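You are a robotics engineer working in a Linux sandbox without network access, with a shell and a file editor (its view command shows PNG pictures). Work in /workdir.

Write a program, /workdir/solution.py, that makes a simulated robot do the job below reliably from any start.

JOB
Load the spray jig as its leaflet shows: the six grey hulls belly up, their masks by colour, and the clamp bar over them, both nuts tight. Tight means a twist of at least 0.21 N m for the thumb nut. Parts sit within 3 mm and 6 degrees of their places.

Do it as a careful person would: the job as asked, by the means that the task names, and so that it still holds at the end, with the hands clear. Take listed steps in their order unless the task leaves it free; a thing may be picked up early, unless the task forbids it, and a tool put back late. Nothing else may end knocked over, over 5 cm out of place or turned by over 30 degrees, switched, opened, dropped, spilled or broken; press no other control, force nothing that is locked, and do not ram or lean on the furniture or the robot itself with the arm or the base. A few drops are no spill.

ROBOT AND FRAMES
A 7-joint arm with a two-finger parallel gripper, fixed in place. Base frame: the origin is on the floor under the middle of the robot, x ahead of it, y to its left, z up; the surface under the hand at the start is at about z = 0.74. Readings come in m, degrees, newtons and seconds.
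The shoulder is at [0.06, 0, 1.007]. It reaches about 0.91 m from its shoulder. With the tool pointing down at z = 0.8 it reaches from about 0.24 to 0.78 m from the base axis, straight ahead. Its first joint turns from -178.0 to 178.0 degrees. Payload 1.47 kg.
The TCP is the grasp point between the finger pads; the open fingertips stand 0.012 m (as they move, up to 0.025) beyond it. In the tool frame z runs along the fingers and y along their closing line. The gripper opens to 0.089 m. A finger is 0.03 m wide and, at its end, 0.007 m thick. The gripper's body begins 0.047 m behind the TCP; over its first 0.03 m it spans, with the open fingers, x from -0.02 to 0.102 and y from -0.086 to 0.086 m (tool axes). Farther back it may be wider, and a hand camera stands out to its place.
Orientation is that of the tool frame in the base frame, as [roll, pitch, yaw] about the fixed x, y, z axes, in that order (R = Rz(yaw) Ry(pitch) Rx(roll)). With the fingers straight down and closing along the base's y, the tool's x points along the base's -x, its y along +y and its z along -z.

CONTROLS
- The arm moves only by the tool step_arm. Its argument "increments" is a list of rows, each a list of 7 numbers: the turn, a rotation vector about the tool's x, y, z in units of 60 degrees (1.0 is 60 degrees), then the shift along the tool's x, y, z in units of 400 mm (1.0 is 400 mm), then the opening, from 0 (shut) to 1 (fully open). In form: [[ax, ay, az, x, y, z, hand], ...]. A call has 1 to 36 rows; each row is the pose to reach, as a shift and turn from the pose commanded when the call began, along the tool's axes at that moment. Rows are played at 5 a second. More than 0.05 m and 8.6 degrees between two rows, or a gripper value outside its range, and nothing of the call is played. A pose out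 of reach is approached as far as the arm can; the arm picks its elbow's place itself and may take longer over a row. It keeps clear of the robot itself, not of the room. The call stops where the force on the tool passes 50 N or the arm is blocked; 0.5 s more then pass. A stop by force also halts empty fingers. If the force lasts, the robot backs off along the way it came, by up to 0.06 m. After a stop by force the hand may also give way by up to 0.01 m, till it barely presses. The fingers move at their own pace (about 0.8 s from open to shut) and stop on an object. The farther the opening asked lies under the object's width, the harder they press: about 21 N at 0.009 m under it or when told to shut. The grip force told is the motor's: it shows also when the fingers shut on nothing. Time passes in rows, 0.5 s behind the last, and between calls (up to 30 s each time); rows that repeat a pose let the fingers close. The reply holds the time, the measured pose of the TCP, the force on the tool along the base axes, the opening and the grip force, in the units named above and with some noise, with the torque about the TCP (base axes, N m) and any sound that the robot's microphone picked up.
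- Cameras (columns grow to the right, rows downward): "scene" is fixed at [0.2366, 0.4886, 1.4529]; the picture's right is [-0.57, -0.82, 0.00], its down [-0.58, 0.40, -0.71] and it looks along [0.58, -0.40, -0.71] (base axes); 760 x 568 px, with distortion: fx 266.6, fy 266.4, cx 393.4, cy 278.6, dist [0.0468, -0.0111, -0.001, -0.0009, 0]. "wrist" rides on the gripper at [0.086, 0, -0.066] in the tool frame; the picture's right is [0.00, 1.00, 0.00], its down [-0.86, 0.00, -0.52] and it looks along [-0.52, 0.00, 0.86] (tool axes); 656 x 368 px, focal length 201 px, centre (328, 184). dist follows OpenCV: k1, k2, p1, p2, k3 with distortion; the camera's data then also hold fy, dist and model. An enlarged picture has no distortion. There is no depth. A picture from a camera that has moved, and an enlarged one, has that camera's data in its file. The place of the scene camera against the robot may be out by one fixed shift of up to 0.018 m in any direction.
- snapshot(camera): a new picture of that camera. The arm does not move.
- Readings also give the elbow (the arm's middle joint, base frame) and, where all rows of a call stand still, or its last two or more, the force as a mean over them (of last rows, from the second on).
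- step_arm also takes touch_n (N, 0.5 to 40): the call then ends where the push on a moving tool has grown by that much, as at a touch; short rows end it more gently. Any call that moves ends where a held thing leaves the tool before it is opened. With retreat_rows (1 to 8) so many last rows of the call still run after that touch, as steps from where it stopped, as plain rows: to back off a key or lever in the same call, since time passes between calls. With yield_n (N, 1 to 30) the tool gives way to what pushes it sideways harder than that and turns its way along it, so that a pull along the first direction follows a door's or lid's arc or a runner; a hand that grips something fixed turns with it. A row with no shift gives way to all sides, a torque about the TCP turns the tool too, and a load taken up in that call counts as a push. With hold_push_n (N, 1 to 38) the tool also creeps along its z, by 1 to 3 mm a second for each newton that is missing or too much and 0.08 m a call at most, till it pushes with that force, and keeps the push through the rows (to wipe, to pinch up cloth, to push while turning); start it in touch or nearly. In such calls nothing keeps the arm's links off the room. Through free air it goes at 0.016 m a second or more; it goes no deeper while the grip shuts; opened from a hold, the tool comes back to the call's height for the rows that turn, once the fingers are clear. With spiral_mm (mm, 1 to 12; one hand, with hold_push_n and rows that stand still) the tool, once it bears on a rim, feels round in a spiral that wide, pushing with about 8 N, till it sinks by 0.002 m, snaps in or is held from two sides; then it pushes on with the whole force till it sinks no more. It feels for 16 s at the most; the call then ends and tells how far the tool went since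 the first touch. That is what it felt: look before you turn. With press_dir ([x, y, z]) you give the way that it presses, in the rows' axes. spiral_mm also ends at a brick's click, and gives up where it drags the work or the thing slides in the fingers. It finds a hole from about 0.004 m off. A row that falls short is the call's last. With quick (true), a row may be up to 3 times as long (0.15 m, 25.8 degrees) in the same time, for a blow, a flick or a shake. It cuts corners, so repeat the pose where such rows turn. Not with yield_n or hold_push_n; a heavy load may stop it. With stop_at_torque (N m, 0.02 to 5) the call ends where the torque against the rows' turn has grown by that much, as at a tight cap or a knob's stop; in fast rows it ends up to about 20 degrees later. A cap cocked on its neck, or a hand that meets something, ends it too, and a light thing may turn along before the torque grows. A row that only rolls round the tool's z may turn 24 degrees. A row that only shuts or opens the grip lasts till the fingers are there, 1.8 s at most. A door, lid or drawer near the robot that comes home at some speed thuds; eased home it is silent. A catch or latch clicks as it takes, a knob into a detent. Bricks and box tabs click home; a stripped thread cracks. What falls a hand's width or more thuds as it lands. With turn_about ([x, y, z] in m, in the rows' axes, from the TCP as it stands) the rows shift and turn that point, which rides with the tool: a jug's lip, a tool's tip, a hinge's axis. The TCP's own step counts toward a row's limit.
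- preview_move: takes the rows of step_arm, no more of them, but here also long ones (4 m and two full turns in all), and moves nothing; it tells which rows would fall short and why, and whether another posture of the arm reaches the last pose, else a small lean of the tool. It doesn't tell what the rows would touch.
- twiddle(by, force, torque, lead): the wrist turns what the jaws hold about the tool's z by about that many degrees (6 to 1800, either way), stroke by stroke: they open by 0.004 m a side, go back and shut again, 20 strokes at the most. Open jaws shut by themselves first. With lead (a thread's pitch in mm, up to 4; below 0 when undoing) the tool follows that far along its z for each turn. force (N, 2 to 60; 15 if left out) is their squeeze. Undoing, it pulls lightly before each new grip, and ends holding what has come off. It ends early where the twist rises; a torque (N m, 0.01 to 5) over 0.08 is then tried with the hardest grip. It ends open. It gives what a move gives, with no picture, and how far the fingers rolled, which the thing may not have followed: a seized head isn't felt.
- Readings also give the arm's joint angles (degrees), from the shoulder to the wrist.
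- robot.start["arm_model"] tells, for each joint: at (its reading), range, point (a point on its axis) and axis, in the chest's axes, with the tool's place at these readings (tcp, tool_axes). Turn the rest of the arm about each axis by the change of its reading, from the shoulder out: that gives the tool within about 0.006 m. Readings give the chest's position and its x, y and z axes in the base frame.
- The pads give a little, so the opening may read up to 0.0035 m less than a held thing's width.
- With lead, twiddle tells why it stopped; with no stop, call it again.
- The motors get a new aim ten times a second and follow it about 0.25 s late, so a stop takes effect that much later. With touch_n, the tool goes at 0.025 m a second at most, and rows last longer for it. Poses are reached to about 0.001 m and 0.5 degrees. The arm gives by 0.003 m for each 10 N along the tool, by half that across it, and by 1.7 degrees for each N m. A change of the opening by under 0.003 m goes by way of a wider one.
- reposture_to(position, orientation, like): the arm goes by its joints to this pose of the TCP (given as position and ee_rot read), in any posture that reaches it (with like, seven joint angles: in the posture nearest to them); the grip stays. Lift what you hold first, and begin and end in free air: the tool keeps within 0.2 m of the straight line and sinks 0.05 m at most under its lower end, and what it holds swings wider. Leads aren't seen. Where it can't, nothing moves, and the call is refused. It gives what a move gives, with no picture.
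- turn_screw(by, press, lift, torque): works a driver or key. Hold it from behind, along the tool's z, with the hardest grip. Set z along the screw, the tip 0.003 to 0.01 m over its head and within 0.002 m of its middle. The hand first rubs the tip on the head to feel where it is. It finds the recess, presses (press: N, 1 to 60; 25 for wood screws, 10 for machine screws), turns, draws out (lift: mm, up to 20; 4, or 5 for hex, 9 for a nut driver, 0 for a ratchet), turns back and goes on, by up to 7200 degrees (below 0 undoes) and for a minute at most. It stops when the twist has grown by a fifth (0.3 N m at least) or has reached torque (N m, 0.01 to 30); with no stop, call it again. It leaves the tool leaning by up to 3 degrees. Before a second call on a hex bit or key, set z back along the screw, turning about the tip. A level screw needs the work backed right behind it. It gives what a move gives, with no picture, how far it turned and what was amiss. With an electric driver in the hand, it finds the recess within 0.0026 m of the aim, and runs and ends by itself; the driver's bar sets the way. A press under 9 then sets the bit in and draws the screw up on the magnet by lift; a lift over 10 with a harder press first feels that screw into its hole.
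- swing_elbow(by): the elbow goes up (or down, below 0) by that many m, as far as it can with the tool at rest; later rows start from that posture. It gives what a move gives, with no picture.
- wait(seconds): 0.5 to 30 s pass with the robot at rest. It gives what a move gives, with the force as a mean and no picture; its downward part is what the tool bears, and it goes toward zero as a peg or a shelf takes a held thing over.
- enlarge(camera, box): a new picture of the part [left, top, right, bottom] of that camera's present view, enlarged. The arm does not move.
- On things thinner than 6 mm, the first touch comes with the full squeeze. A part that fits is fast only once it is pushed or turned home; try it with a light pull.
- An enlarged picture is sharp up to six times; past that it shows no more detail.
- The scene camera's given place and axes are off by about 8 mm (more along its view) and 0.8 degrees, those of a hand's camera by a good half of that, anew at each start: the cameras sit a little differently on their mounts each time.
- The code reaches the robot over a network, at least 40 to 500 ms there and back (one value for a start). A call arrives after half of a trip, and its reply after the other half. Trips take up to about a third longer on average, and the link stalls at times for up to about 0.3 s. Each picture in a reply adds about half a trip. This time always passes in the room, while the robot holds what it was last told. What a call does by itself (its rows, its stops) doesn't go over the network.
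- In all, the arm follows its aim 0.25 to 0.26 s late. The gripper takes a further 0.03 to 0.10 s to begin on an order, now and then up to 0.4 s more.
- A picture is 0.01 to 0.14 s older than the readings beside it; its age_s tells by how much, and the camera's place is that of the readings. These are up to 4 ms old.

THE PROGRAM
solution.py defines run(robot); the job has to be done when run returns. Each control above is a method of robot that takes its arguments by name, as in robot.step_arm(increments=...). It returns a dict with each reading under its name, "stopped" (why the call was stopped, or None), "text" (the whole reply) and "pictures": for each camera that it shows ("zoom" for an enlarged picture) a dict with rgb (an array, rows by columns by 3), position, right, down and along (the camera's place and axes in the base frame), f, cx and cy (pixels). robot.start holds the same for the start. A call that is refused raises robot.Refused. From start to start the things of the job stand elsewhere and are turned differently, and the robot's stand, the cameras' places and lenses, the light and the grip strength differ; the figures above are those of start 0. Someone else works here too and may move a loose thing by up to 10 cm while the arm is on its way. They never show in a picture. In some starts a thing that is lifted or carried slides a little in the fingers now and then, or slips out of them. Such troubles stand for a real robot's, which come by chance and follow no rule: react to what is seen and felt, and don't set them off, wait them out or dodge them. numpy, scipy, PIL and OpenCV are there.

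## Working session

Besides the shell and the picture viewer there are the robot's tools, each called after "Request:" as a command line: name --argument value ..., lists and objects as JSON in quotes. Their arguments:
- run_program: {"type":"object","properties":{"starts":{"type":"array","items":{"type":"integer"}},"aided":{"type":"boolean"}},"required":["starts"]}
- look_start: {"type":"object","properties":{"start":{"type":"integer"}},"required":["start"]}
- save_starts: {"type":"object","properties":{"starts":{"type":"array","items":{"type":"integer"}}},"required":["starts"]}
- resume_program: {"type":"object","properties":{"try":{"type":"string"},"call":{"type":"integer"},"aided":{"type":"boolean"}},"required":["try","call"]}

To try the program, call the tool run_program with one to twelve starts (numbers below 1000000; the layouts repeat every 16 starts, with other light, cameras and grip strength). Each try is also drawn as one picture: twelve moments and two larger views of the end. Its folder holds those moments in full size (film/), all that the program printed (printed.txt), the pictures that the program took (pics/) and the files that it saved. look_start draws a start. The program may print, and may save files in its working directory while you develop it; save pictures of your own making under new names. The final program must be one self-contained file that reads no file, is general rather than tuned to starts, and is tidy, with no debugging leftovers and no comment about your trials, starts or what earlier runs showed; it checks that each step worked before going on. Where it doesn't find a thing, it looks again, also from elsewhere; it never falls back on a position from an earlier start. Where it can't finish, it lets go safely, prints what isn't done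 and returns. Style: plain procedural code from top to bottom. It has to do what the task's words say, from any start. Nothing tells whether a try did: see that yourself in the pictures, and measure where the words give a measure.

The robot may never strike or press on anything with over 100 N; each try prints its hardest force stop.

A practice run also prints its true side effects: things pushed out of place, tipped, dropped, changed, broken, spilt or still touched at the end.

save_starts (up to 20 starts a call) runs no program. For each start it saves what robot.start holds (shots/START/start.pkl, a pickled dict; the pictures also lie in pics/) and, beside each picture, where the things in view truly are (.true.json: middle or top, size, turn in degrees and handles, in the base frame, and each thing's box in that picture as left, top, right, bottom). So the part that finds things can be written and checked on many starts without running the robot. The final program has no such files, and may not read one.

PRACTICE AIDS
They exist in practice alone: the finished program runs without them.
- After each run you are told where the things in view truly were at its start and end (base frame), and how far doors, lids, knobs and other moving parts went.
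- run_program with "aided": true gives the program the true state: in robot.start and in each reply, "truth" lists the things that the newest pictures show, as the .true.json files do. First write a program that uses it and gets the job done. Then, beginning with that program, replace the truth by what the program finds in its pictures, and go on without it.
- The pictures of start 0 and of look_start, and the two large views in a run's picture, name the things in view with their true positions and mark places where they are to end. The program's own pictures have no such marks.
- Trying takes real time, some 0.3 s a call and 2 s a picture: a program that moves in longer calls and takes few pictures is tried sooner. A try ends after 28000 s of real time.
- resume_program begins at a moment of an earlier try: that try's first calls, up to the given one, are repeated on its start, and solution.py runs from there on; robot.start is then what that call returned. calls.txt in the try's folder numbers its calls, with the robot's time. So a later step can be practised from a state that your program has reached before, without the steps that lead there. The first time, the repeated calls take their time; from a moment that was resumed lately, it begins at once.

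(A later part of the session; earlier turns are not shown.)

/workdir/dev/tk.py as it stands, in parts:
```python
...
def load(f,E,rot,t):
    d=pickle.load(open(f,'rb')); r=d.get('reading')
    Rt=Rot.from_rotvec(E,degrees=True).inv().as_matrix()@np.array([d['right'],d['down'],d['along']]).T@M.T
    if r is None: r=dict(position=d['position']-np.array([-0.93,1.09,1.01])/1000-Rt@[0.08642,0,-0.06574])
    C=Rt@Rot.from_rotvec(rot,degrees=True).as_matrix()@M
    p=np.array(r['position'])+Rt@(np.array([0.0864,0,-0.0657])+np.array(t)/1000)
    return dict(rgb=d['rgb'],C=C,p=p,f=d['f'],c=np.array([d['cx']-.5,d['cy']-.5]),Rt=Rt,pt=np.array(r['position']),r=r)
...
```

Request:
run_program --starts '[100,101,102,103,104,105,106,107,108,109,110,111]' --aided true

```text
start 100: the program ran to its end; ended at 44 s after 24 calls; force stops 0; side effects: none; picture: runs/011_start100/film.png
truly, at the start (base frame, m): spray jig middle [0.433, 0.377, 0.775], turned -45.0 degrees; primed hull middle [0.07, 0.529, 0.749], turned -62.0 degrees; primed hull middle [0.139, 0.573, 0.749], turned -46.0 degrees; primed hull middle [0.191, 0.608, 0.749], turned -44.0 degrees; primed hull middle [0.232, 0.658, 0.749], turned -40.0 degrees; primed hull middle [0.259, 0.737, 0.749], turned -46.0 degrees; primed hull middle [0.317, 0.787, 0.749], turned -64.0 degrees; spray mask middle [0.668, 0.131, 0.754], turned -47.0 degrees; spray mask middle [0.531, 0.047, 0.754], turned -49.0 degrees; spray mask middle [0.612, 0.085, 0.754], turned -42.0 degrees; spray mask middle [0.791, 0.221, 0.754], turned -35.0 degrees; spray mask middle [0.826, 0.292, 0.754], turned -45.0 degrees; spray mask middle [0.722, 0.17, 0.754], turned -47.0 degrees; clamp bar middle [0.356, 0.299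, 0.758], turned -45.0 degrees; spacer sleeve middle [0.284, 0.592, 0.758], turned 35.0 degrees; thick washer middle [0.3, 0.279, 0.755], turned 135.0 degrees
truly, at the end (base frame, m): spray jig middle [0.433, 0.377, 0.775], turned -45.0 degrees; primed hull middle [0.07, 0.529, 0.749], turned -62.0 degrees; primed hull middle [0.139, 0.573, 0.749], turned -46.0 degrees; primed hull middle [0.191, 0.608, 0.749], turned -44.0 degrees; primed hull middle [0.232, 0.658, 0.749], turned -40.0 degrees; primed hull middle [0.259, 0.737, 0.749], turned -46.0 degrees; primed hull middle [0.317, 0.787, 0.749], turned -64.0 degrees; spray mask middle [0.668, 0.131, 0.754], turned -47.0 degrees; spray mask middle [0.531, 0.047, 0.754], turned -49.0 degrees; spray mask middle [0.612, 0.085, 0.754], turned -42.0 degrees; spray mask middle [0.791, 0.221, 0.754], turned -35.0 degrees; spray mask middle [0.826, 0.292, 0.754], turned -45.0 degrees; spray mask middle [0.722, 0.17, 0.754], turned -47.0 degrees; clamp bar middle [0.356, 0.299, 0.758], turned -45.0 degrees; spacer sleeve middle [0.284, 0.592, 0.758], turned 35.0 degrees; thick washer middle [0.3, 0.279, 0.755], turned 135.0 degrees

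start 101: the program ran to its end; ended at 43 s after 24 calls; force stops 0; side effects: none; picture: runs/011_start101/film.png
truly, at the start (base frame, m): spray jig middle [0.363, 0.377, 0.775], turned -45.0 degrees; primed hull middle [0.002, 0.505, 0.749], turned -42.0 degrees; primed hull middle [0.026, 0.568, 0.749], turned -45.0 degrees; primed hull middle [0.098, 0.581, 0.749], turned -44.0 degrees; primed hull middle [0.179, 0.635, 0.749], turned -21.0 degrees; primed hull middle [0.22, 0.71, 0.749], turned -48.0 degrees; primed hull middle [0.282, 0.75, 0.749], turned -44.0 degrees; spray mask middle [0.598, 0.131, 0.754], turned -47.0 degrees; spray mask middle [0.452, 0.048, 0.754], turned -43.0 degrees; spray mask middle [0.582, 0.011, 0.754], turned -46.0 degrees; spray mask middle [0.687, 0.237, 0.754], turned -41.0 degrees; spray mask middle [0.75, 0.295, 0.754], turned -39.0 degrees; spray mask middle [0.647, 0.18, 0.754], turned -45.0 degrees; clamp bar middle [0.265, 0.309, 0.758], turned -46.0 degrees; spacer sleeve middle [0.059, 0.666, 0.758], turned -43.0 degrees; thick washer middle [0.209, 0.289, 0.755], turned 134.0 degrees
truly, at the end (base frame, m): spray jig middle [0.363, 0.377, 0.775], turned -45.0 degrees; primed hull middle [0.002, 0.505, 0.749], turned -42.0 degrees; primed hull middle [0.026, 0.568, 0.749], turned -45.0 degrees; primed hull middle [0.098, 0.581, 0.749], turned -44.0 degrees; primed hull middle [0.179, 0.635, 0.749], turned -21.0 degrees; primed hull middle [0.22, 0.71, 0.749], turned -48.0 degrees; primed hull middle [0.282, 0.75, 0.749], turned -44.0 degrees; spray mask middle [0.598, 0.131, 0.754], turned -47.0 degrees; spray mask middle [0.582, 0.011, 0.754], turned -46.0 degrees; spray mask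 middle [0.687, 0.237, 0.754], turned -41.0 degrees; spray mask middle [0.75, 0.295, 0.754], turned -39.0 degrees; spray mask middle [0.647, 0.18, 0.754], turned -45.0 degrees; clamp bar middle [0.265, 0.309, 0.758], turned -46.0 degrees; spacer sleeve middle [0.059, 0.666, 0.758], turned -43.0 degrees; thick washer middle [0.209, 0.289, 0.755], turned 134.0 degrees; spacer sleeve middle [0.158, 0.367, 0.764], turned 53.0 degrees

start 102: the program ran to its end; ended at 46 s after 23 calls; force stops 0; side effects: none; picture: runs/011_start102/film.png
truly, at the start (base frame, m): spray jig middle [0.473, -0.04, 0.775], turned -90.0 degrees; primed hull middle [0.303, 0.325, 0.749], turned 58.0 degrees; primed hull middle [0.392, 0.312, 0.749], turned -88.0 degrees; primed hull middle [0.46, 0.296, 0.749], turned -91.0 degrees; primed hull middle [0.532, 0.339, 0.749], turned -94.0 degrees; primed hull middle [0.603, 0.242, 0.749], turned -75.0 degrees; primed hull middle [0.691, 0.302, 0.749], turned -91.0 degrees; spray mask middle [0.465, -0.38, 0.754], turned -92.0 degrees; spray mask middle [0.308, -0.373, 0.754], turned -85.0 degrees; spray mask middle [0.382, -0.359, 0.754], turned -93.0 degrees; spray mask middle [0.607, -0.393, 0.754], turned -89.0 degrees; spray mask middle [0.679, -0.361, 0.754], turned -83.0 degrees; spray mask middle [0.535, -0.38, 0.754], turned -90.0 degrees; clamp bar middle [0.363, -0.04, 0.758], turned -90.0 degrees; spacer sleeve middle [0.322, 0.216, 0.758], turned 130.0 degrees; thick washer middle [0.309, -0.015, 0.755], turned 90.0 degrees
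truly, at the end (base frame, m): spray jig middle [0.473, -0.04, 0.775], turned -90.0 degrees; primed hull middle [0.303, 0.325, 0.749], turned 58.0 degrees; primed hull middle [0.392, 0.312, 0.749], turned -88.0 degrees; primed hull middle [0.46, 0.296, 0.749], turned -91.0 degrees; primed hull middle [0.532, 0.339, 0.749], turned -94.0 degrees; primed hull middle [0.603, 0.242, 0.749], turned -75.0 degrees; primed hull middle [0.691, 0.302, 0.749], turned -91.0 degrees; spray mask middle [0.465, -0.38, 0.754], turned -92.0 degrees; spray mask middle [0.308, -0.373, 0.754], turned -85.0 degrees; spray mask middle [0.382, -0.359, 0.754], turned -93.0 degrees; spray mask middle [0.607, -0.393, 0.754], turned -89.0 degrees; spray mask middle [0.679, -0.361, 0.754], turned -83.0 degrees; spray mask middle [0.535, -0.38, 0.754], turned -90.0 degrees; clamp bar middle [0.363, -0.04, 0.758], turned -90.0 degrees; spacer sleeve middle [0.322, 0.216, 0.758], turned 130.0 degrees; thick washer middle [0.309, -0.015, 0.755], turned 90.0 degrees

start 103: the program ran to its end; ended at 45 s after 24 calls; force stops 0; side effects: none; picture: runs/011_start103/film.png
truly, at the start (base frame, m): spray jig middle [0.469, 0.342, 0.775], turned -45.0 degrees; primed hull middle [0.151, 0.413, 0.749], turned 160.0 degrees; primed hull middle [0.158, 0.527, 0.749], turned 145.0 degrees; primed hull middle [0.251, 0.545, 0.749], turned -52.0 degrees; primed hull middle [0.292, 0.611, 0.749], turned -38.0 degrees; primed hull middle [0.301, 0.695, 0.749], turned -44.0 degrees; primed hull middle [0.383, 0.734, 0.749], turned -77.0 degrees; spray mask middle [0.73, 0.064, 0.754], turned 134.0 degrees; spray mask middle [0.597, -0.026, 0.754], turned -43.0 degrees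; spray mask middle [0.645, 0.038, 0.754], turned -47.0 degrees; spray mask middle [0.798, 0.197, 0.754], turned -40.0 degrees; spray mask middle [0.86, 0.25, 0.754], turned -37.0 degrees; spray mask middle [0.742, 0.148, 0.754], turned -47.0 degrees; clamp bar middle [0.391, 0.264, 0.758], turned -45.0 degrees; spacer sleeve middle [0.212, 0.444, 0.758], turned -153.0 degrees; thick washer middle [0.335, 0.243, 0.755], turned 135.0 degrees
truly, at the end (base frame, m): spray jig middle [0.469, 0.342, 0.775], turned -45.0 degrees; primed hull middle [0.151, 0.413, 0.749], turned 160.0 degrees; primed hull middle [0.158, 0.527, 0.749], turned 145.0 degrees; primed hull middle [0.251, 0.545, 0.749], turned -52.0 degrees; primed hull middle [0.292, 0.611, 0.749], turned -38.0 degrees; primed hull middle [0.301, 0.695, 0.749], turned -44.0 degrees; primed hull middle [0.383, 0.734, 0.749], turned -77.0 degrees; spray mask middle [0.73, 0.064, 0.754], turned 134.0 degrees; spray mask middle [0.597, -0.026, 0.754], turned -43.0 degrees; spray mask middle [0.645, 0.038, 0.754], turned -47.0 degrees; spray mask middle [0.798, 0.197, 0.754], turned -40.0 degrees; spray mask middle [0.86, 0.25, 0.754], turned -37.0 degrees; spray mask middle [0.742, 0.148, 0.754], turned -47.0 degrees; clamp bar middle [0.391, 0.264, 0.758], turned -45.0 degrees; spacer sleeve middle [0.212, 0.444, 0.758], turned -153.0 degrees; thick washer middle [0.335, 0.243, 0.755], turned 135.0 degrees

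start 104: the program crashed; ended at 3 s after 1 calls; force stops 0; side effects: none; picture: runs/011_start104/film.png
truly, at the start (base frame, m): spray jig middle [0.423, -0.14, 0.775], turned -90.0 degrees; primed hull middle [0.266, 0.229, 0.749], turned -101.0 degrees; primed hull middle [0.343, 0.16, 0.749], turned -76.0 degrees; primed hull middle [0.418, 0.196, 0.749], turned -89.0 degrees; primed hull middle [0.489, 0.198, 0.749], turned -83.0 degrees; primed hull middle [0.555, 0.212, 0.749], turned -92.0 degrees; primed hull middle [0.622, 0.179, 0.749], turned -94.0 degrees; spray mask middle [0.415, -0.48, 0.754], turned -92.0 degrees; spray mask middle [0.263, -0.499, 0.754], turned -83.0 degrees; spray mask middle [0.342, -0.483, 0.754], turned -82.0 degrees; spray mask middle [0.56, -0.438, 0.754], turned -93.0 degrees; spray mask middle [0.639, -0.502, 0.754], turned -88.0 degrees; spray mask middle [0.489, -0.471, 0.754], turned -93.0 degrees; clamp bar middle [0.313, -0.14, 0.758], turned -90.0 degrees; spacer sleeve middle [0.265, 0.107, 0.758], turned -96.0 degrees; thick washer middle [0.259, -0.115, 0.755], turned 90.0 degrees
truly, at the end (base frame, m): spray jig middle [0.423, -0.14, 0.775], turned -90.0 degrees; primed hull middle [0.266, 0.229, 0.749], turned -101.0 degrees; primed hull middle [0.343, 0.16, 0.749], turned -76.0 degrees; primed hull middle [0.418, 0.196, 0.749], turned -89.0 degrees; primed hull middle [0.489, 0.198, 0.749], turned -83.0 degrees; primed hull middle [0.555, 0.212, 0.749], turned -92.0 degrees; primed hull middle [0.622, 0.179, 0.749], turned -94.0 degrees; spray mask middle [0.342, -0.483, 0.754], turned -82.0 degrees; spray mask middle [0.639, -0.502, 0.754], turned -88.0 degrees; clamp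 bar middle [0.313, -0.14, 0.758], turned -90.0 degrees; spacer sleeve middle [0.265, 0.107, 0.758], turned -96.0 degrees; thick washer middle [0.259, -0.115, 0.755], turned 90.0 degrees; thick washer middle [0.259, -0.165, 0.755], turned 90.0 degrees; thumb nut middle [0.251, -0.027, 0.752], turned 170.0 degrees; thumb nut middle [0.239, -0.245, 0.751], turned -95.0 degrees; leaflet middle [0.59, -0.14, 0.873], turned -90.0 degrees
Traceback (most recent call last):
  File "solution.py", line 226, in run
    move(robot, moved_to(state['aim'], *station(az)[:3, 3]), station(az), station(15))
    ~~~~^^^^^^^^^^^^^^^^^^^^^^^^^^^^^^^^^^^^^^^^^^^^^^^^^^^^^^^^^^^^^^^^^^^^^^^^^^^^^^
  File "solution.py", line 178, in move
    raise Trouble('a move was cut short: ' + stopped)
<run_path>.Trouble: a move was cut short: the arm fell short

start 105: the program crashed; ended at 3 s after 1 calls; force stops 0; side effects: none; picture: runs/011_start105/film.png
truly, at the start (base frame, m): spray jig middle [0.363, 0.377, 0.775], turned -45.0 degrees; primed hull middle [-0.022, 0.52, 0.749], turned -37.0 degrees; primed hull middle [0.091, 0.534, 0.749], turned -55.0 degrees; primed hull middle [0.151, 0.583, 0.749], turned -43.0 degrees; primed hull middle [0.173, 0.66, 0.749], turned -43.0 degrees; primed hull middle [0.206, 0.729, 0.749], turned -47.0 degrees; primed hull middle [0.275, 0.757, 0.749], turned -49.0 degrees; spray mask middle [0.608, 0.121, 0.754], turned -46.0 degrees; spray mask middle [0.49, 0.019, 0.754], turned 130.0 degrees; spray mask middle [0.614, 0.017, 0.754], turned 137.0 degrees; spray mask middle [0.696, 0.242, 0.754], turned -41.0 degrees; spray mask middle [0.802, 0.238, 0.754], turned -41.0 degrees; spray mask middle [0.639, 0.191,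 0.754], turned -38.0 degrees; clamp bar middle [0.279, 0.296, 0.758], turned -44.0 degrees; spacer sleeve middle [0.071, 0.431, 0.758], turned -19.0 degrees; thick washer middle [0.223, 0.274, 0.755], turned 136.0 degrees
truly, at the end (base frame, m): spray jig middle [0.363, 0.377, 0.775], turned -45.0 degrees; primed hull middle [-0.022, 0.52, 0.749], turned -37.0 degrees; primed hull middle [0.091, 0.534, 0.749], turned -55.0 degrees; primed hull middle [0.151, 0.583, 0.749], turned -43.0 degrees; primed hull middle [0.173, 0.66, 0.749], turned -43.0 degrees; primed hull middle [0.206, 0.729, 0.749], turned -47.0 degrees; primed hull middle [0.275, 0.757, 0.749], turned -49.0 degrees; spray mask middle [0.608, 0.121, 0.754], turned -46.0 degrees; spray mask middle [0.49, 0.019, 0.754], turned 130.0 degrees; spray mask middle [0.614, 0.017, 0.754], turned 137.0 degrees; spray mask middle [0.696, 0.242, 0.754], turned -41.0 degrees; spray mask middle [0.802, 0.238, 0.754], turned -41.0 degrees; spray mask middle [0.639, 0.191, 0.754], turned -38.0 degrees; clamp bar middle [0.279, 0.296, 0.758], turned -44.0 degrees; spacer sleeve middle [0.071, 0.431, 0.758], turned -19.0 degrees; spacer sleeve middle [0.393, 0.124, 0.764], turned -177.0 degrees
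Traceback (most recent call last):
  File "solution.py", line 226, in run
    move(robot, moved_to(state['aim'], *station(az)[:3, 3]), station(az), station(15))
    ~~~~^^^^^^^^^^^^^^^^^^^^^^^^^^^^^^^^^^^^^^^^^^^^^^^^^^^^^^^^^^^^^^^^^^^^^^^^^^^^^^
  File "solution.py", line 178, in move
    raise Trouble('a move was cut short: ' + stopped)
<run_path>.Trouble: a move was cut short: the arm fell short

start 106: the program ran to its end; ended at 49 s after 24 calls; force stops 0; side effects: none; picture: runs/011_start106/film.png
truly, at the start (base frame, m): spray jig middle [0.363, 0.377, 0.775], turned -45.0 degrees; primed hull middle [0.027, 0.451, 0.749], turned 124.0 degrees; primed hull middle [0.033, 0.566, 0.749], turned -30.0 degrees; primed hull middle [0.133, 0.584, 0.749], turned -28.0 degrees; primed hull middle [0.194, 0.64, 0.749], turned -47.0 degrees; primed hull middle [0.219, 0.707, 0.749], turned -46.0 degrees; primed hull middle [0.296, 0.745, 0.749], turned -32.0 degrees; spray mask middle [0.598, 0.131, 0.754], turned -47.0 degrees; spray mask middle [0.477, 0.02, 0.754], turned -46.0 degrees; spray mask middle [0.525, 0.082, 0.754], turned -47.0 degrees; spray mask middle [0.69, 0.239, 0.754], turned -48.0 degrees; spray mask middle [0.739, 0.299, 0.754], turned -46.0 degrees; spray mask middle [0.655, 0.179, 0.754], turned -47.0 degrees; clamp bar middle [0.278, 0.315, 0.758], turned -46.0 degrees; spacer sleeve middle [0.068, 0.484, 0.758], turned -58.0 degrees; thick washer middle [0.222, 0.295, 0.755], turned 134.0 degrees
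truly, at the end (base frame, m): spray jig middle [0.363, 0.377, 0.775], turned -45.0 degrees; primed hull middle [0.027, 0.451, 0.749], turned 124.0 degrees; primed hull middle [0.033, 0.566, 0.749], turned -30.0 degrees; primed hull middle [0.133, 0.584, 0.749], turned -28.0 degrees; primed hull middle [0.194, 0.64, 0.749], turned -47.0 degrees; primed hull middle [0.219, 0.707, 0.749], turned -46.0 degrees; primed hull middle [0.296, 0.745, 0.749], turned -32.0 degrees; spray mask middle [0.598, 0.131, 0.754], turned -47.0 degrees; spray mask middle [0.477, 0.02, 0.754], turned -46.0 degrees; spray mask middle [0.525, 0.082, 0.754], turned -47.0 degrees; spray mask middle [0.69, 0.239, 0.754], turned -48.0 degrees; spray mask middle [0.739, 0.299, 0.754], turned -46.0 degrees; spray mask middle [0.655, 0.179, 0.754], turned -47.0 degrees; clamp bar middle [0.278, 0.315, 0.758], turned -46.0 degrees; spacer sleeve middle [0.068, 0.484, 0.758], turned -58.0 degrees; spacer sleeve middle [0.409, 0.089, 0.758], turned 35.0 degrees

start 107: the program ran to its end; ended at 42 s after 22 calls; force stops 0; side effects: none; picture: runs/011_start107/film.png
truly, at the start (base frame, m): spray jig middle [0.423, -0.09, 0.775], turned -90.0 degrees; primed hull middle [0.252, 0.272, 0.749], turned 58.0 degrees; primed hull middle [0.332, 0.259, 0.749], turned -90.0 degrees; primed hull middle [0.402, 0.289, 0.749], turned -87.0 degrees; primed hull middle [0.468, 0.257, 0.749], turned -92.0 degrees; primed hull middle [0.56, 0.229, 0.749], turned -93.0 degrees; primed hull middle [0.64, 0.217, 0.749], turned -94.0 degrees; spray mask middle [0.417, -0.413, 0.754], turned -90.0 degrees; spray mask middle [0.271, -0.461, 0.754], turned -82.0 degrees; spray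 mask middle [0.345, -0.43, 0.754], turned -88.0 degrees; spray mask middle [0.528, -0.358, 0.754], turned 176.0 degrees; spray mask middle [0.625, -0.47, 0.754], turned -98.0 degrees; spray mask middle [0.546, -0.469, 0.754], turned 84.0 degrees; clamp bar middle [0.319, -0.117, 0.758], turned -90.0 degrees; spacer sleeve middle [0.428, 0.178, 0.758], turned 149.0 degrees; thick washer middle [0.265, -0.092, 0.755], turned 90.0 degrees
truly, at the end (base frame, m): spray jig middle [0.423, -0.09, 0.775], turned -90.0 degrees; primed hull middle [0.252, 0.272, 0.749], turned 58.0 degrees; primed hull middle [0.332, 0.259, 0.749], turned -90.0 degrees; primed hull middle [0.402, 0.289, 0.749], turned -87.0 degrees; primed hull middle [0.468, 0.257, 0.749], turned -92.0 degrees; primed hull middle [0.56, 0.229, 0.749], turned -93.0 degrees; primed hull middle [0.64, 0.217, 0.749], turned -94.0 degrees; spray mask middle [0.417, -0.413, 0.754], turned -90.0 degrees; spray mask middle [0.271, -0.461, 0.754], turned -82.0 degrees; spray mask middle [0.345, -0.43, 0.754], turned -88.0 degrees; spray mask middle [0.528, -0.358, 0.754], turned 176.0 degrees; spray mask middle [0.625, -0.47, 0.754], turned -98.0 degrees; spray mask middle [0.546, -0.469, 0.754], turned 84.0 degrees; clamp bar middle [0.319, -0.117, 0.758], turned -90.0 degrees; spacer sleeve middle [0.428, 0.178, 0.758], turned 149.0 degrees; thick washer middle [0.265, -0.092, 0.755], turned 90.0 degrees

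start 108: the program ran to its end; ended at 45 s after 24 calls; force stops 0; side effects: none; picture: runs/011_start108/film.png
truly, at the start (base frame, m): spray jig middle [0.363, 0.377, 0.775], turned -45.0 degrees; primed hull middle [0.068, 0.487, 0.749], turned 54.0 degrees; primed hull middle [0.011, 0.56, 0.749], turned 74.0 degrees; primed hull middle [0.133, 0.588, 0.749], turned -36.0 degrees; primed hull middle [0.155, 0.676, 0.749], turned -50.0 degrees; primed hull middle [0.236, 0.687, 0.749], turned -40.0 degrees; primed hull middle [0.276, 0.759, 0.749], turned -52.0 degrees; spray mask middle [0.614, 0.122, 0.754], turned -48.0 degrees; spray mask middle [0.499, 0.032, 0.754], turned -44.0 degrees; spray mask middle [0.55, 0.086, 0.754], turned -41.0 degrees; spray mask middle [0.719, 0.222, 0.754], turned -50.0 degrees; spray mask middle [0.763, 0.289, 0.754], turned -45.0 degrees; spray mask middle [0.647, 0.18, 0.754], turned -45.0 degrees; clamp bar middle [0.285, 0.299, 0.758], turned -45.0 degrees; spacer sleeve middle [0.14, 0.313, 0.758], turned -41.0 degrees; thick washer middle [0.229, 0.279, 0.755], turned 135.0 degrees
truly, at the end (base frame, m): spray jig middle [0.363, 0.377, 0.775], turned -45.0 degrees; primed hull middle [0.068, 0.487, 0.749], turned 54.0 degrees; primed hull middle [0.011, 0.56, 0.749], turned 74.0 degrees; primed hull middle [0.133, 0.588, 0.749], turned -36.0 degrees; primed hull middle [0.155, 0.676, 0.749], turned -50.0 degrees; primed hull middle [0.236, 0.687, 0.749], turned -40.0 degrees; primed hull middle [0.276, 0.759, 0.749], turned -52.0 degrees; spray mask middle [0.614, 0.122, 0.754], turned -48.0 degrees; spray mask middle [0.499, 0.032, 0.754], turned -44.0 degrees; spray mask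 middle [0.55, 0.086, 0.754], turned -41.0 degrees; spray mask middle [0.719, 0.222, 0.754], turned -50.0 degrees; spray mask middle [0.763, 0.289, 0.754], turned -45.0 degrees; spray mask middle [0.647, 0.18, 0.754], turned -45.0 degrees; clamp bar middle [0.285, 0.299, 0.758], turned -45.0 degrees; spacer sleeve middle [0.14, 0.313, 0.758], turned -41.0 degrees; spacer sleeve middle [0.449, 0.006, 0.758], turned -90.0 degrees

start 109: the program ran to its end; ended at 49 s after 23 calls; force stops 0; side effects: none; picture: runs/011_start109/film.png
truly, at the start (base frame, m): spray jig middle [0.423, -0.04, 0.775], turned -90.0 degrees; primed hull middle [0.254, 0.318, 0.749], turned -115.0 degrees; primed hull middle [0.34, 0.336, 0.749], turned -94.0 degrees; primed hull middle [0.42, 0.33, 0.749], turned -83.0 degrees; primed hull middle [0.491, 0.319, 0.749], turned -83.0 degrees; primed hull middle [0.56, 0.282, 0.749], turned -93.0 degrees; primed hull middle [0.635, 0.348, 0.749], turned 72.0 degrees; spray mask middle [0.405, -0.444, 0.754], turned -82.0 degrees; spray mask middle [0.237, -0.361, 0.754], turned 90.0 degrees; spray mask middle [0.313, -0.373, 0.754], turned 103.0 degrees; spray mask middle [0.561, -0.379, 0.754], turned -90.0 degrees; spray mask middle [0.634, -0.337, 0.754], turned 96.0 degrees; spray mask middle [0.495, -0.356, 0.754], turned -94.0 degrees; clamp bar middle [0.312, -0.035, 0.758], turned -88.0 degrees; spacer sleeve middle [0.265, 0.153, 0.764], turned -167.0 degrees; thick washer middle [0.257, -0.012, 0.755], turned 92.0 degrees
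truly, at the end (base frame, m): spray jig middle [0.423, -0.04, 0.775], turned -90.0 degrees; primed hull middle [0.254, 0.318, 0.749], turned -115.0 degrees; primed hull middle [0.34, 0.336, 0.749], turned -94.0 degrees; primed hull middle [0.42, 0.33, 0.749], turned -83.0 degrees; primed hull middle [0.491, 0.319, 0.749], turned -83.0 degrees; primed hull middle [0.56, 0.282, 0.749], turned -93.0 degrees; primed hull middle [0.635, 0.348, 0.749], turned 72.0 degrees; spray mask middle [0.405, -0.444, 0.754], turned -82.0 degrees; spray mask middle [0.237, -0.361, 0.754], turned 90.0 degrees; spray mask middle [0.313, -0.373, 0.754], turned 103.0 degrees; spray mask middle [0.561, -0.379, 0.754], turned -90.0 degrees; spray mask middle [0.634, -0.337, 0.754], turned 96.0 degrees; spray mask middle [0.495, -0.356, 0.754], turned -94.0 degrees; clamp bar middle [0.312, -0.035, 0.758], turned -88.0 degrees; spacer sleeve middle [0.265, 0.153, 0.764], turned -167.0 degrees; thick washer middle [0.257, -0.012, 0.755], turned 92.0 degrees

start 110: the program ran to its end; ended at 42 s after 24 calls; force stops 0; side effects: none; picture: runs/011_start110/film.png
truly, at the start (base frame, m): spray jig middle [0.469, 0.271, 0.775], turned -45.0 degrees; primed hull middle [0.131, 0.409, 0.749], turned -49.0 degrees; primed hull middle [0.19, 0.445, 0.749], turned -44.0 degrees; primed hull middle [0.24, 0.496, 0.749], turned -40.0 degrees; primed hull middle [0.29, 0.54, 0.749], turned -37.0 degrees; primed hull middle [0.338, 0.585, 0.749], turned -45.0 degrees; primed hull middle [0.378, 0.66, 0.749], turned -31.0 degrees; spray mask middle [0.703, 0.023, 0.754], turned -48.0 degrees; spray mask middle [0.608, -0.106, 0.754], turned -39.0 degrees; spray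 mask middle [0.635, -0.017, 0.754], turned -52.0 degrees; spray mask middle [0.803, 0.124, 0.754], turned -46.0 degrees; spray mask middle [0.853, 0.176, 0.754], turned 136.0 degrees; spray mask middle [0.74, 0.086, 0.754], turned -44.0 degrees; clamp bar middle [0.391, 0.193, 0.758], turned -45.0 degrees; spacer sleeve middle [0.108, 0.341, 0.758], turned -52.0 degrees; thick washer middle [0.335, 0.173, 0.755], turned 135.0 degrees
truly, at the end (base frame, m): spray jig middle [0.469, 0.271, 0.775], turned -45.0 degrees; primed hull middle [0.131, 0.409, 0.749], turned -49.0 degrees; primed hull middle [0.19, 0.445, 0.749], turned -44.0 degrees; primed hull middle [0.24, 0.496, 0.749], turned -40.0 degrees; primed hull middle [0.29, 0.54, 0.749], turned -37.0 degrees; primed hull middle [0.338, 0.585, 0.749], turned -45.0 degrees; primed hull middle [0.378, 0.66, 0.749], turned -31.0 degrees; spray mask middle [0.703, 0.023, 0.754], turned -48.0 degrees; spray mask middle [0.608, -0.106, 0.754], turned -39.0 degrees; spray mask middle [0.635, -0.017, 0.754], turned -52.0 degrees; spray mask middle [0.803, 0.124, 0.754], turned -46.0 degrees; spray mask middle [0.853, 0.176, 0.754], turned 136.0 degrees; spray mask middle [0.74, 0.086, 0.754], turned -44.0 degrees; clamp bar middle [0.391, 0.193, 0.758], turned -45.0 degrees; spacer sleeve middle [0.108, 0.341, 0.758], turned -52.0 degrees; thick washer middle [0.335, 0.173, 0.755], turned 135.0 degrees

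start 111: the program ran to its end; ended at 48 s after 23 calls; force stops 0; side effects: none; picture: runs/011_start111/film.png
truly, at the start (base frame, m): spray jig middle [0.473, -0.09, 0.775], turned -90.0 degrees; primed hull middle [0.31, 0.301, 0.749], turned -72.0 degrees; primed hull middle [0.392, 0.227, 0.749], turned -93.0 degrees; primed hull middle [0.461, 0.245, 0.749], turned -88.0 degrees; primed hull middle [0.528, 0.289, 0.749], turned -90.0 degrees; primed hull middle [0.607, 0.197, 0.749], turned -99.0 degrees; primed hull middle [0.68, 0.235, 0.749], turned -88.0 degrees; spray mask middle [0.461, -0.432, 0.754], turned -91.0 degrees; spray mask middle [0.325, -0.43, 0.754], turned -89.0 degrees; spray mask middle [0.395, -0.43, 0.754], turned -88.0 degrees; spray mask middle [0.605, -0.43, 0.754], turned -91.0 degrees; spray mask middle [0.684, -0.421, 0.754], turned -76.0 degrees; spray mask middle [0.531, -0.416, 0.754], turned -86.0 degrees; clamp bar middle [0.36, -0.113, 0.758], turned -93.0 degrees; spacer sleeve middle [0.309, 0.181, 0.758], turned 52.0 degrees; thick washer middle [0.307, -0.085, 0.755], turned 87.0 degrees
truly, at the end (base frame, m): spray jig middle [0.473, -0.09, 0.775], turned -90.0 degrees; primed hull middle [0.31, 0.301, 0.749], turned -72.0 degrees; primed hull middle [0.392, 0.227, 0.749], turned -93.0 degrees; primed hull middle [0.461, 0.245, 0.749], turned -88.0 degrees; primed hull middle [0.528, 0.289, 0.749], turned -90.0 degrees; primed hull middle [0.607, 0.197, 0.749], turned -99.0 degrees; primed hull middle [0.68, 0.235, 0.749], turned -88.0 degrees; spray mask middle [0.461, -0.432, 0.754], turned -91.0 degrees; spray mask middle [0.325, -0.43, 0.754], turned -89.0 degrees; spray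 mask middle [0.395, -0.43, 0.754], turned -88.0 degrees; spray mask middle [0.605, -0.43, 0.754], turned -91.0 degrees; spray mask middle [0.531, -0.416, 0.754], turned -86.0 degrees; clamp bar middle [0.36, -0.113, 0.758], turned -93.0 degrees; spacer sleeve middle [0.309, 0.181, 0.758], turned 52.0 degrees; thick washer middle [0.307, -0.085, 0.755], turned 87.0 degrees; spacer sleeve middle [0.269, -0.429, 0.758], turned -36.0 degrees
```

```bash
cd /workdir; for s in 104 105; do cat runs/011_start$s/calls.txt | cut -c1-1500; ls runs/011_start$s; done; cat runs/011_start100/log.txt; cat runs/011_start102/log.txt; python3 - <<'E'
import pickle,numpy as np
for s in range(16):
    d=pickle.load(open(f'shots/{s}/start.pkl','rb'))
    print(s,d['position'],d['ee_rot'],d['joint angles'])
E
```

```text
1 3.4 s step_arm
calls.txt
film
film.png
pics
printed.txt
solution.py
1 3.2 s step_arm
calls.txt
film
film.png
pics
printed.txt
solution.py
scan15 t4 [ 51. -39. -37. 129.  -2.  82. -84.] [   0.4    86.41 -106.81]
scan50 t6 [ 70. -33. -26. 129.   6.  82. -93.] [   0.4    86.01 -106.64]
top t10 [ 48.  -8.  -3. 124.  -1.  64.   1.] [ 0.42 64.44  0.37]
c0 t10 [ 48.  -8.  -3. 124.  -1.  64.   1.] [ 0.42 64.44  0.37]
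c1 t10 [ 48.  -8.  -3. 124.  -1.  64.   1.] [ 0.42 64.44  0.37]
c2 t14 [ 61.  18.   9. 116.  -4.  47. -86.] [  0.45  46.5  -88.77]
c3 t20 [ 78.   5.  -1. 133.   0.  42.  99.] [ 0.37 42.1  99.18]
c4 t23 [ 50.  20. -30. 116.  13.  48.  80.] [ 0.45 46.39 89.42]
c5 t29 [  25.    5.  -12.  133.    2.   42. -101.] [  0.37  41.77 -99.68]
leaf t34 [ 50.  20. -21. 109.   9.  52.  69.] [ 0.47 51.98 75.55]
right t36 [ 51.  25. -32.  92.  -8.  58.  71.] [ 0.54 60.88 80.36]
mid t40 [ 66. -14. -19. 130.  -5.  63.   5.] [ 0.39 62.69  0.39]
left t44 [ 73.  23.  -9.  90.  27.  62. -82.] [  0.54  61.   -79.49]
scan15 t10 [ 68. -49. -45. 129. -14.  83. -72.] [   0.39   84.99 -106.48]
top t14 [ 26. -36. -28. 142. -17.  71.   8.] [ 0.33 68.23 -7.52]
c0 t14 [ 26. -36. -28. 142. -17.  71.   8.] [ 0.33 68.23 -7.52]
c1 t14 [ 26. -36. -28. 142. -17.  71.   8.] [ 0.33 68.23 -7.52]
c2 t18 [ 68.  -4. -42. 143.  -5.  41. -86.] [  0.33  40.65 -89.12]
c3 t23 [ 49. -18. -12. 157.  -6.  40. 107.] [  0.26  40.16 103.08]
c4 t27 [ 14.   5. -50. 135.   6.  42.  84.] [ 0.36 41.81 88.32]
c5 t32 [ 17. -21. -64. 149. -27.  44. -80.] [   0.29   39.89 -100.9 ]
leaf t36 [ 16.   3. -40. 132.   2.  46.  65.] [ 0.38 46.15 66.82]
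right t38 [ 12.   7. -44. 115. -18.  50.  69.] [ 0.45 51.21 73.47]
mid t42 [ 33. -46. -33. 148. -24.  75.  16.] [ 0.3  68.97 -7.64]
left t46 [110. -17. -84. 122.   4.  50. -67.] [  0.43  54.08 -82.98]
0 [0.3663, -0.3528, 1.0518] [180.0, 0.0, -179.9] [-48.2, -2.4, -0.8, 105.6, 0.0, 76.7, 130.9]
1 [0.3653, 0.1318, 1.007] [180.0, 0.0, 180.0] [70.7, -37.4, -37.6, 135.9, -22.4, 76.4, -135.2]
2 [0.3885, 0.1414, 1.0949] [-180.0, 0.0, 180.0] [71.4, -30.3, -35.5, 117.8, -17.1, 87.7, -139.5]
3 [0.4476, 0.1174, 0.9981] [180.0, 0.0, -180.0] [96.0, -39.1, -63.4, 123.6, -35.1, 78.8, -133.3]
4 [0.412, 0.3401, 1.0793] [-180.0, 0.0, 180.0] [42.4, 2.1, 1.7, 96.0, -0.1, 81.9, -135.9]
5 [0.1924, 0.378, 1.0061] [-180.0, 0.0, 180.0] [71.6, -14.6, -0.8, 125.7, -0.2, 68.9, -109.1]
6 [0.4659, -0.1795, 1.0298] [-180.0, 0.0, 180.0] [-42.4, -7.1, 17.4, 114.0, 2.2, 72.8, 154.3]
7 [0.4393, -0.1455, 1.0249] [180.0, 0.0, -180.0] [-104.8, -43.8, 62.4, 119.1, 38.0, 85.9, 126.1]
8 [0.38, 0.0368, 1.064] [180.0, 0.0, 180.0] [69.0, -46.7, -41.4, 127.4, -28.8, 91.0, -142.7]
9 [0.4575, -0.0706, 1.0916] [180.0, 0.0, -180.0] [-97.2, -43.6, 58.3, 108.7, 36.2, 96.4, 137.0]
10 [0.4282, 0.2261, 1.0372] [180.0, 0.0, -180.0] [40.8, -9.2, -8.6, 115.2, -1.4, 73.9, -147.2]
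11 [0.4498, -0.2877, 1.0131] [180.0, 0.1, -179.9] [-33.3, 1.3, -3.2, 107.8, 0.1, 70.9, 143.4]
12 [0.2728, 0.4301, 1.0062] [-180.0, 0.0, -180.0] [60.8, 0.6, 2.9, 109.7, 0.0, 69.7, -116.3]
13 [0.1833, -0.3113, 1.0605] [-180.0, 0.0, -180.0] [-65.7, -28.2, -2.1, 128.1, -1.0, 80.1, 112.7]
14 [0.405, -0.1576, 1.0696] [-180.0, 0.0, 180.0] [-30.9, -19.4, 5.3, 119.5, 1.8, 79.8, 153.8]
15 [0.2789, -0.3812, 1.0355] [180.0, 0.0, -180.0] [-60.4, -7.7, 0.2, 114.1, 0.0, 73.6, 119.8]
```

View /workdir/runs/011_start104/film.png

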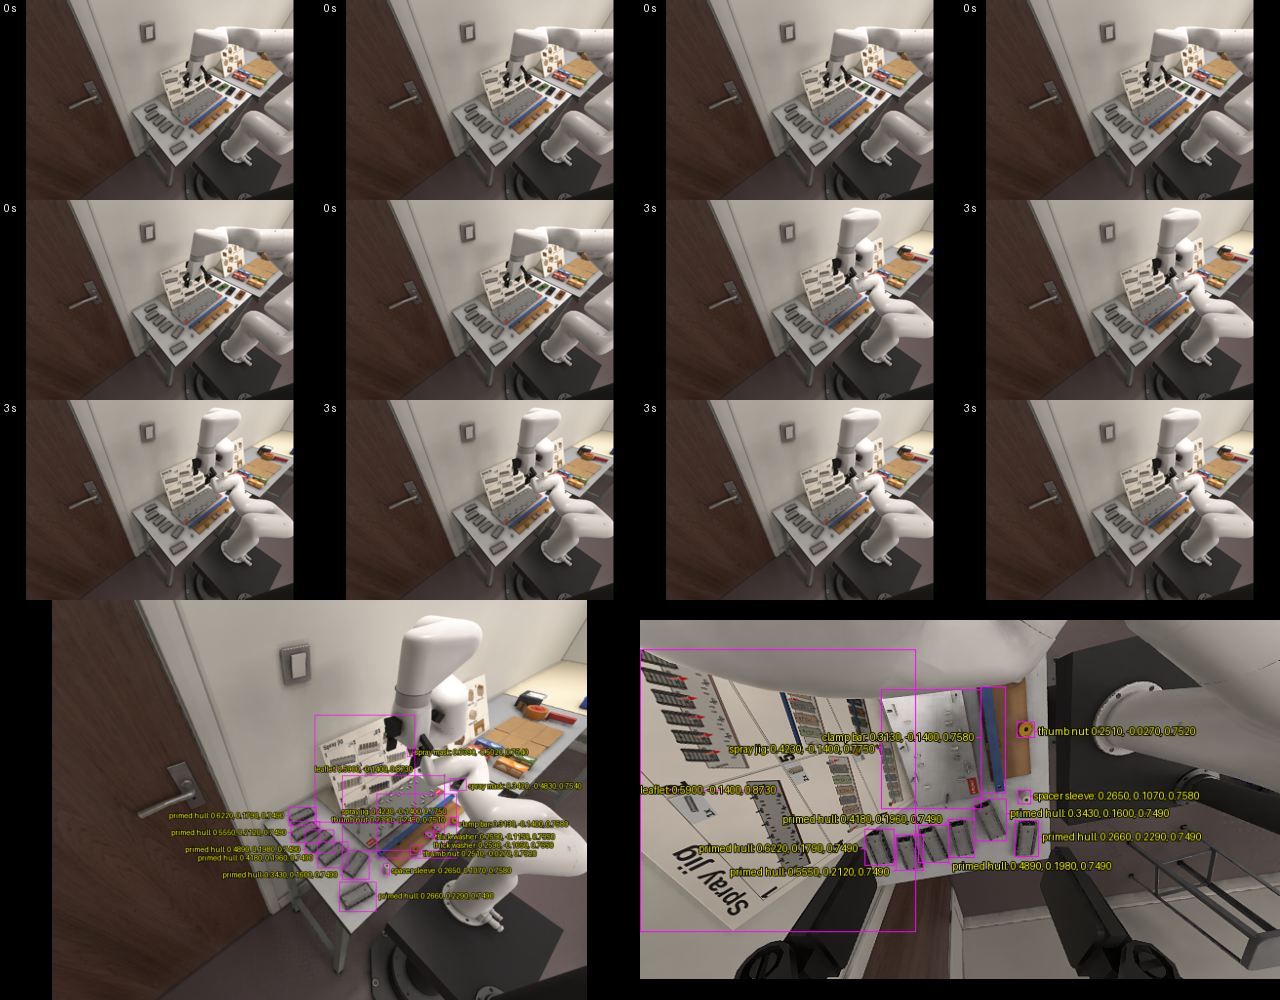

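```bash
cd /workdir; for s in 100 101 103 106 107 108 109 110 111; do echo $s; head -3 runs/011_start$s/log.txt; done; sed -n 1,200p dev/lib.py | grep -n "reposture" 
```

```text
100
scan15 t4 [ 51. -39. -37. 129.  -2.  82. -84.] [   0.4    86.41 -106.81]
scan50 t6 [ 70. -33. -26. 129.   6.  82. -93.] [   0.4    86.01 -106.64]
top t10 [ 48.  -8.  -3. 124.  -1.  64.   1.] [ 0.42 64.44  0.37]
101
scan15 t4 [ 52. -40. -37. 129.  -3.  82. -83.] [   0.4    86.23 -106.57]
scan50 t6 [ 71. -34. -27. 129.   6.  82. -93.] [   0.4    86.24 -107.3 ]
top t10 [ 47. -17.   5. 132.   2.  65.   7.] [ 0.38 65.15  7.89]
103
scan15 t4 [ 46. -37. -33. 129.   1.  82. -87.] [   0.4    86.1  -107.06]
scan50 t6 [ 62. -31. -20. 129.  10.  83. -96.] [   0.4    86.08 -106.15]
top t10 [ 42.  -7.  -3. 123.  -0.  64.  -6.] [ 0.42 64.36 -6.3 ]
106
scan15 t4 [ 63. -46. -43. 129. -10.  83. -75.] [   0.4    85.88 -106.78]
scan50 t6 [ 84. -38. -36. 129.  -1.  82. -86.] [   0.4    86.06 -107.09]
top t11 [ 62. -17.  -8. 132.  -3.  65.  10.] [ 0.38 65.01  8.11]
107
scan15 t4 [ 62. -45. -42. 129.  -9.  82. -77.] [   0.39   85.81 -106.56]
top t9 [ 13. -44. -26. 148. -18.  74.  -1.] [  0.3   70.99 -19.4 ]
c0 t9 [ 13. -44. -26. 148. -18.  74.  -1.] [  0.3   70.99 -19.4 ]
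108
scan15 t4 [ 60. -44. -42. 129.  -8.  82. -78.] [   0.4    86.   -106.53]
scan50 t6 [ 80. -37. -33. 129.   1.  82. -87.] [   0.4    86.25 -106.78]
top t11 [ 57. -17.  -4. 132.  -1.  65.   9.] [ 0.38 64.61  8.16]
109
scan15 t10 [ 54. -40. -38. 129.  -4.  82. -82.] [   0.4    86.24 -106.81]
top t14 [  8. -44. -14. 150. -10.  73.   1.] [ 0.29 71.99 -8.74]
c0 t14 [  8. -44. -14. 150. -10.  73.   1.] [ 0.29 71.99 -8.74]
110
scan15 t4 [ 21. -31. -16. 129.  12.  84. -99.] [   0.4    86.31 -107.24]
scan50 t6 [  38.  -29.   -2.  128.   19.   85. -106.] [   0.4    85.71 -106.81]
top t10 [ 12. -16.  17. 130.   5.  65. -18.] [  0.39  65.06 -14.16]
111
scan15 t10 [ 36. -33. -26. 129.   6.  82. -93.] [   0.4    85.77 -106.79]
top t14 [ -3. -30. -11. 142.  -6.  68. -10.] [  0.33  67.56 -15.79]
c0 t14 [ -3. -30. -11. 142.  -6.  68. -10.] [  0.33  67.56 -15.79]
```

```bash
cd /workdir; cat dev/mont.py; cat dev/tk.py; cat dev/g2.py; r=runs/011_start100; python3 dev/mont.py 3 1 $r/scan15.png $r/scan50.png $r/top.png $r/c0.png $r/c1.png $r/c2.png $r/c3.png $r/c4.png $r/leaf.png $r/right.png $r/mid.png $r/left.png
```

```text
import sys, cv2, numpy as np
# mont.py cols scale files...
cols=int(sys.argv[1]); sc=float(sys.argv[2]); fs=sys.argv[3:]
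ims=[cv2.imread(f) for f in fs]
h=max(i.shape[0] for i in ims); w=max(i.shape[1] for i in ims)
out=[]
for f,i in zip(fs,ims):
    o=np.zeros((h,w,3),np.uint8); o[:i.shape[0],:i.shape[1]]=i
    o=cv2.resize(o,None,fx=sc,fy=sc,interpolation=cv2.INTER_AREA if sc<1 else cv2.INTER_CUBIC)
    cv2.putText(o,'/'.join(f.split('/')[-2:])[-34:-4],(3,12),0,0.4,(0,255,255),1); out.append(o)
while len(out)%cols: out.append(np.zeros_like(out[0]))
cv2.imwrite('/workdir/v.png',np.vstack([np.hstack(out[i:i+cols]) for i in range(0,len(out),cols)]))
import pickle,numpy as np,cv2,sys,glob
from scipy.spatial.transform import Rotation as Rot
from scipy.optimize import least_squares
from scipy.ndimage import map_coordinates
np.set_printoptions(precision=4,suppress=True,linewidth=200)
M=np.array([[0,1,0],[-0.85585,0,-0.51718],[-0.51718,0,0.85585]]).T
def Rz(a): return Rot.from_euler('z',a,degrees=True).as_matrix()
def load(f,E,rot,t):
    d=pickle.load(open(f,'rb')); r=d.get('reading')
    Rt=Rot.from_rotvec(E,degrees=True).inv().as_matrix()@np.array([d['right'],d['down'],d['along']]).T@M.T
    if r is None: r=dict(position=d['position']-np.array([-0.93,1.09,1.01])/1000-Rt@[0.08642,0,-0.06574])
    C=Rt@Rot.from_rotvec(rot,degrees=True).as_matrix()@M
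    p=np.array(r['position'])+Rt@(np.array([0.0864,0,-0.0657])+np.array(t)/1000)
    return dict(rgb=d['rgb'],C=C,p=p,f=d['f'],c=np.array([d['cx']-.5,d['cy']-.5]),Rt=Rt,pt=np.array(r['position']),r=r)
def proj(v,X):
    q=(X-v['p'])@v['C']; return q[...,:2]/q[...,2:]*v['f']+v['c']
def rect(v,o,ex,ey,xr,yr,res):
    xs=np.arange(xr[0],xr[1],res); ys=np.arange(yr[1],yr[0],-res)
    X=o+xs[None,:,None]*ex+ys[:,None,None]*ey
    uv=proj(v,X).astype(np.float32)
    return cv2.remap(v['rgb'],uv[...,0],uv[...,1],cv2.INTER_CUBIC)
def grid(im,xr,yr,res,step=0.005,lab=2):
    im=im.copy(); o=im.copy()
    for k in range(int(np.ceil(xr[0]/step)),int(xr[1]/step)+1):
        u=int(round((k*step-xr[0])/res)); cv2.line(o,(u,0),(u,im.shape[0]),(0,255,255),1)
        if k%lab==0: cv2.putText(im,'%g'%round(k*step*1000,1),(u+2,10),0,.35,(255,255,0),1);cv2.putText(o,'%g'%round(k*step*1000,1),(u+2,10),0,.35,(255,255,0),1)
    for k in range(int(np.ceil(yr[0]/step)),int(yr[1]/step)+1):
        u=int(round((yr[1]-k*step)/res)); cv2.line(o,(0,u),(im.shape[1],u),(0,255,255),1)
        if k%lab==0: cv2.putText(im,'%g'%round(k*step*1000,1),(2,u-2),0,.35,(255,255,0),1);cv2.putText(o,'%g'%round(k*step*1000,1),(2,u-2),0,.35,(255,255,0),1)
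    return cv2.addWeighted(im,.75,o,.25,0)
def show(im,name='/workdir/v.png'): cv2.imwrite(name,np.ascontiguousarray(im[...,::-1]))
from tk import *
E=[0.098,-0.138,-0.089]; rot=[0.2368,0.2165,-0.5523]; t=[1.86,0.008,-1.119]
L=lambda f: load('/workdir/runs/'+f+'.pkl',E,rot,t)
Rj=Rz(-90); ex,ey=Rj[:,0],Rj[:,1]
def O(z): return np.array([0.473,0.01,z])
def tri(obs,z=0.752):
    A=np.zeros((3,3));b=np.zeros(3)
    for f,x,y in obs:
        v=L(f); X=O(z)+ex*x/1000+ey*y/1000; d=X-v['p']; d/=np.linalg.norm(d); P=np.eye(3)-np.outer(d,d); A+=P; b+=P@X
    X=np.linalg.solve(A,b); return Rj.T@(X-O(0))*1000
if __name__=='__main__':
    print('pin top',tri([('005_start1/c1b',159.8,-53.0),('005_start1/c2b',146.9,-58.9),('005_start1/c3b',159.7,-63.8),('005_start1/c4b',178.6,-65.4)]))
    print('fence top',tri([('005_start1/c1b',185.3,-42),('005_start1/c2b',183.2,-42.7),('005_start1/c3b',185.1,-43.3),('005_start1/c4b',188.8,-43.7)]))
    rows=[]
    res=0.0001
    for (x,y,z),fs in (((0.212,0,0.81),['005_start1/c1b','005_start1/c2b','005_start1/c5b','005_start1/c9b','005_start1/c2w']),((-0.212,0,0.81),['005_start1/c6a','005_start1/c7a','005_start1/c8a','004_start1/j2','005_start1/c3a']),((-0.032,0.059,0.7763),['004_start1/j1','005_start1/c0c','005_start1/c5c','005_start1/c8c','005_start1/c9c']),((-0.032,-0.059,0.7763),['004_start1/j0','005_start1/c0c','005_start1/c4c','005_start1/c5c','005_start1/c6c'])):
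        xr=(x-0.017,x+0.017);yr=(y-0.015,y+0.015)
        rows.append(np.hstack([grid(rect(L(f),O(z),ex,ey,xr,yr,res),xr,yr,res,0.002,2)[:298,:338] for f in fs]))
    show(np.vstack(rows))
```

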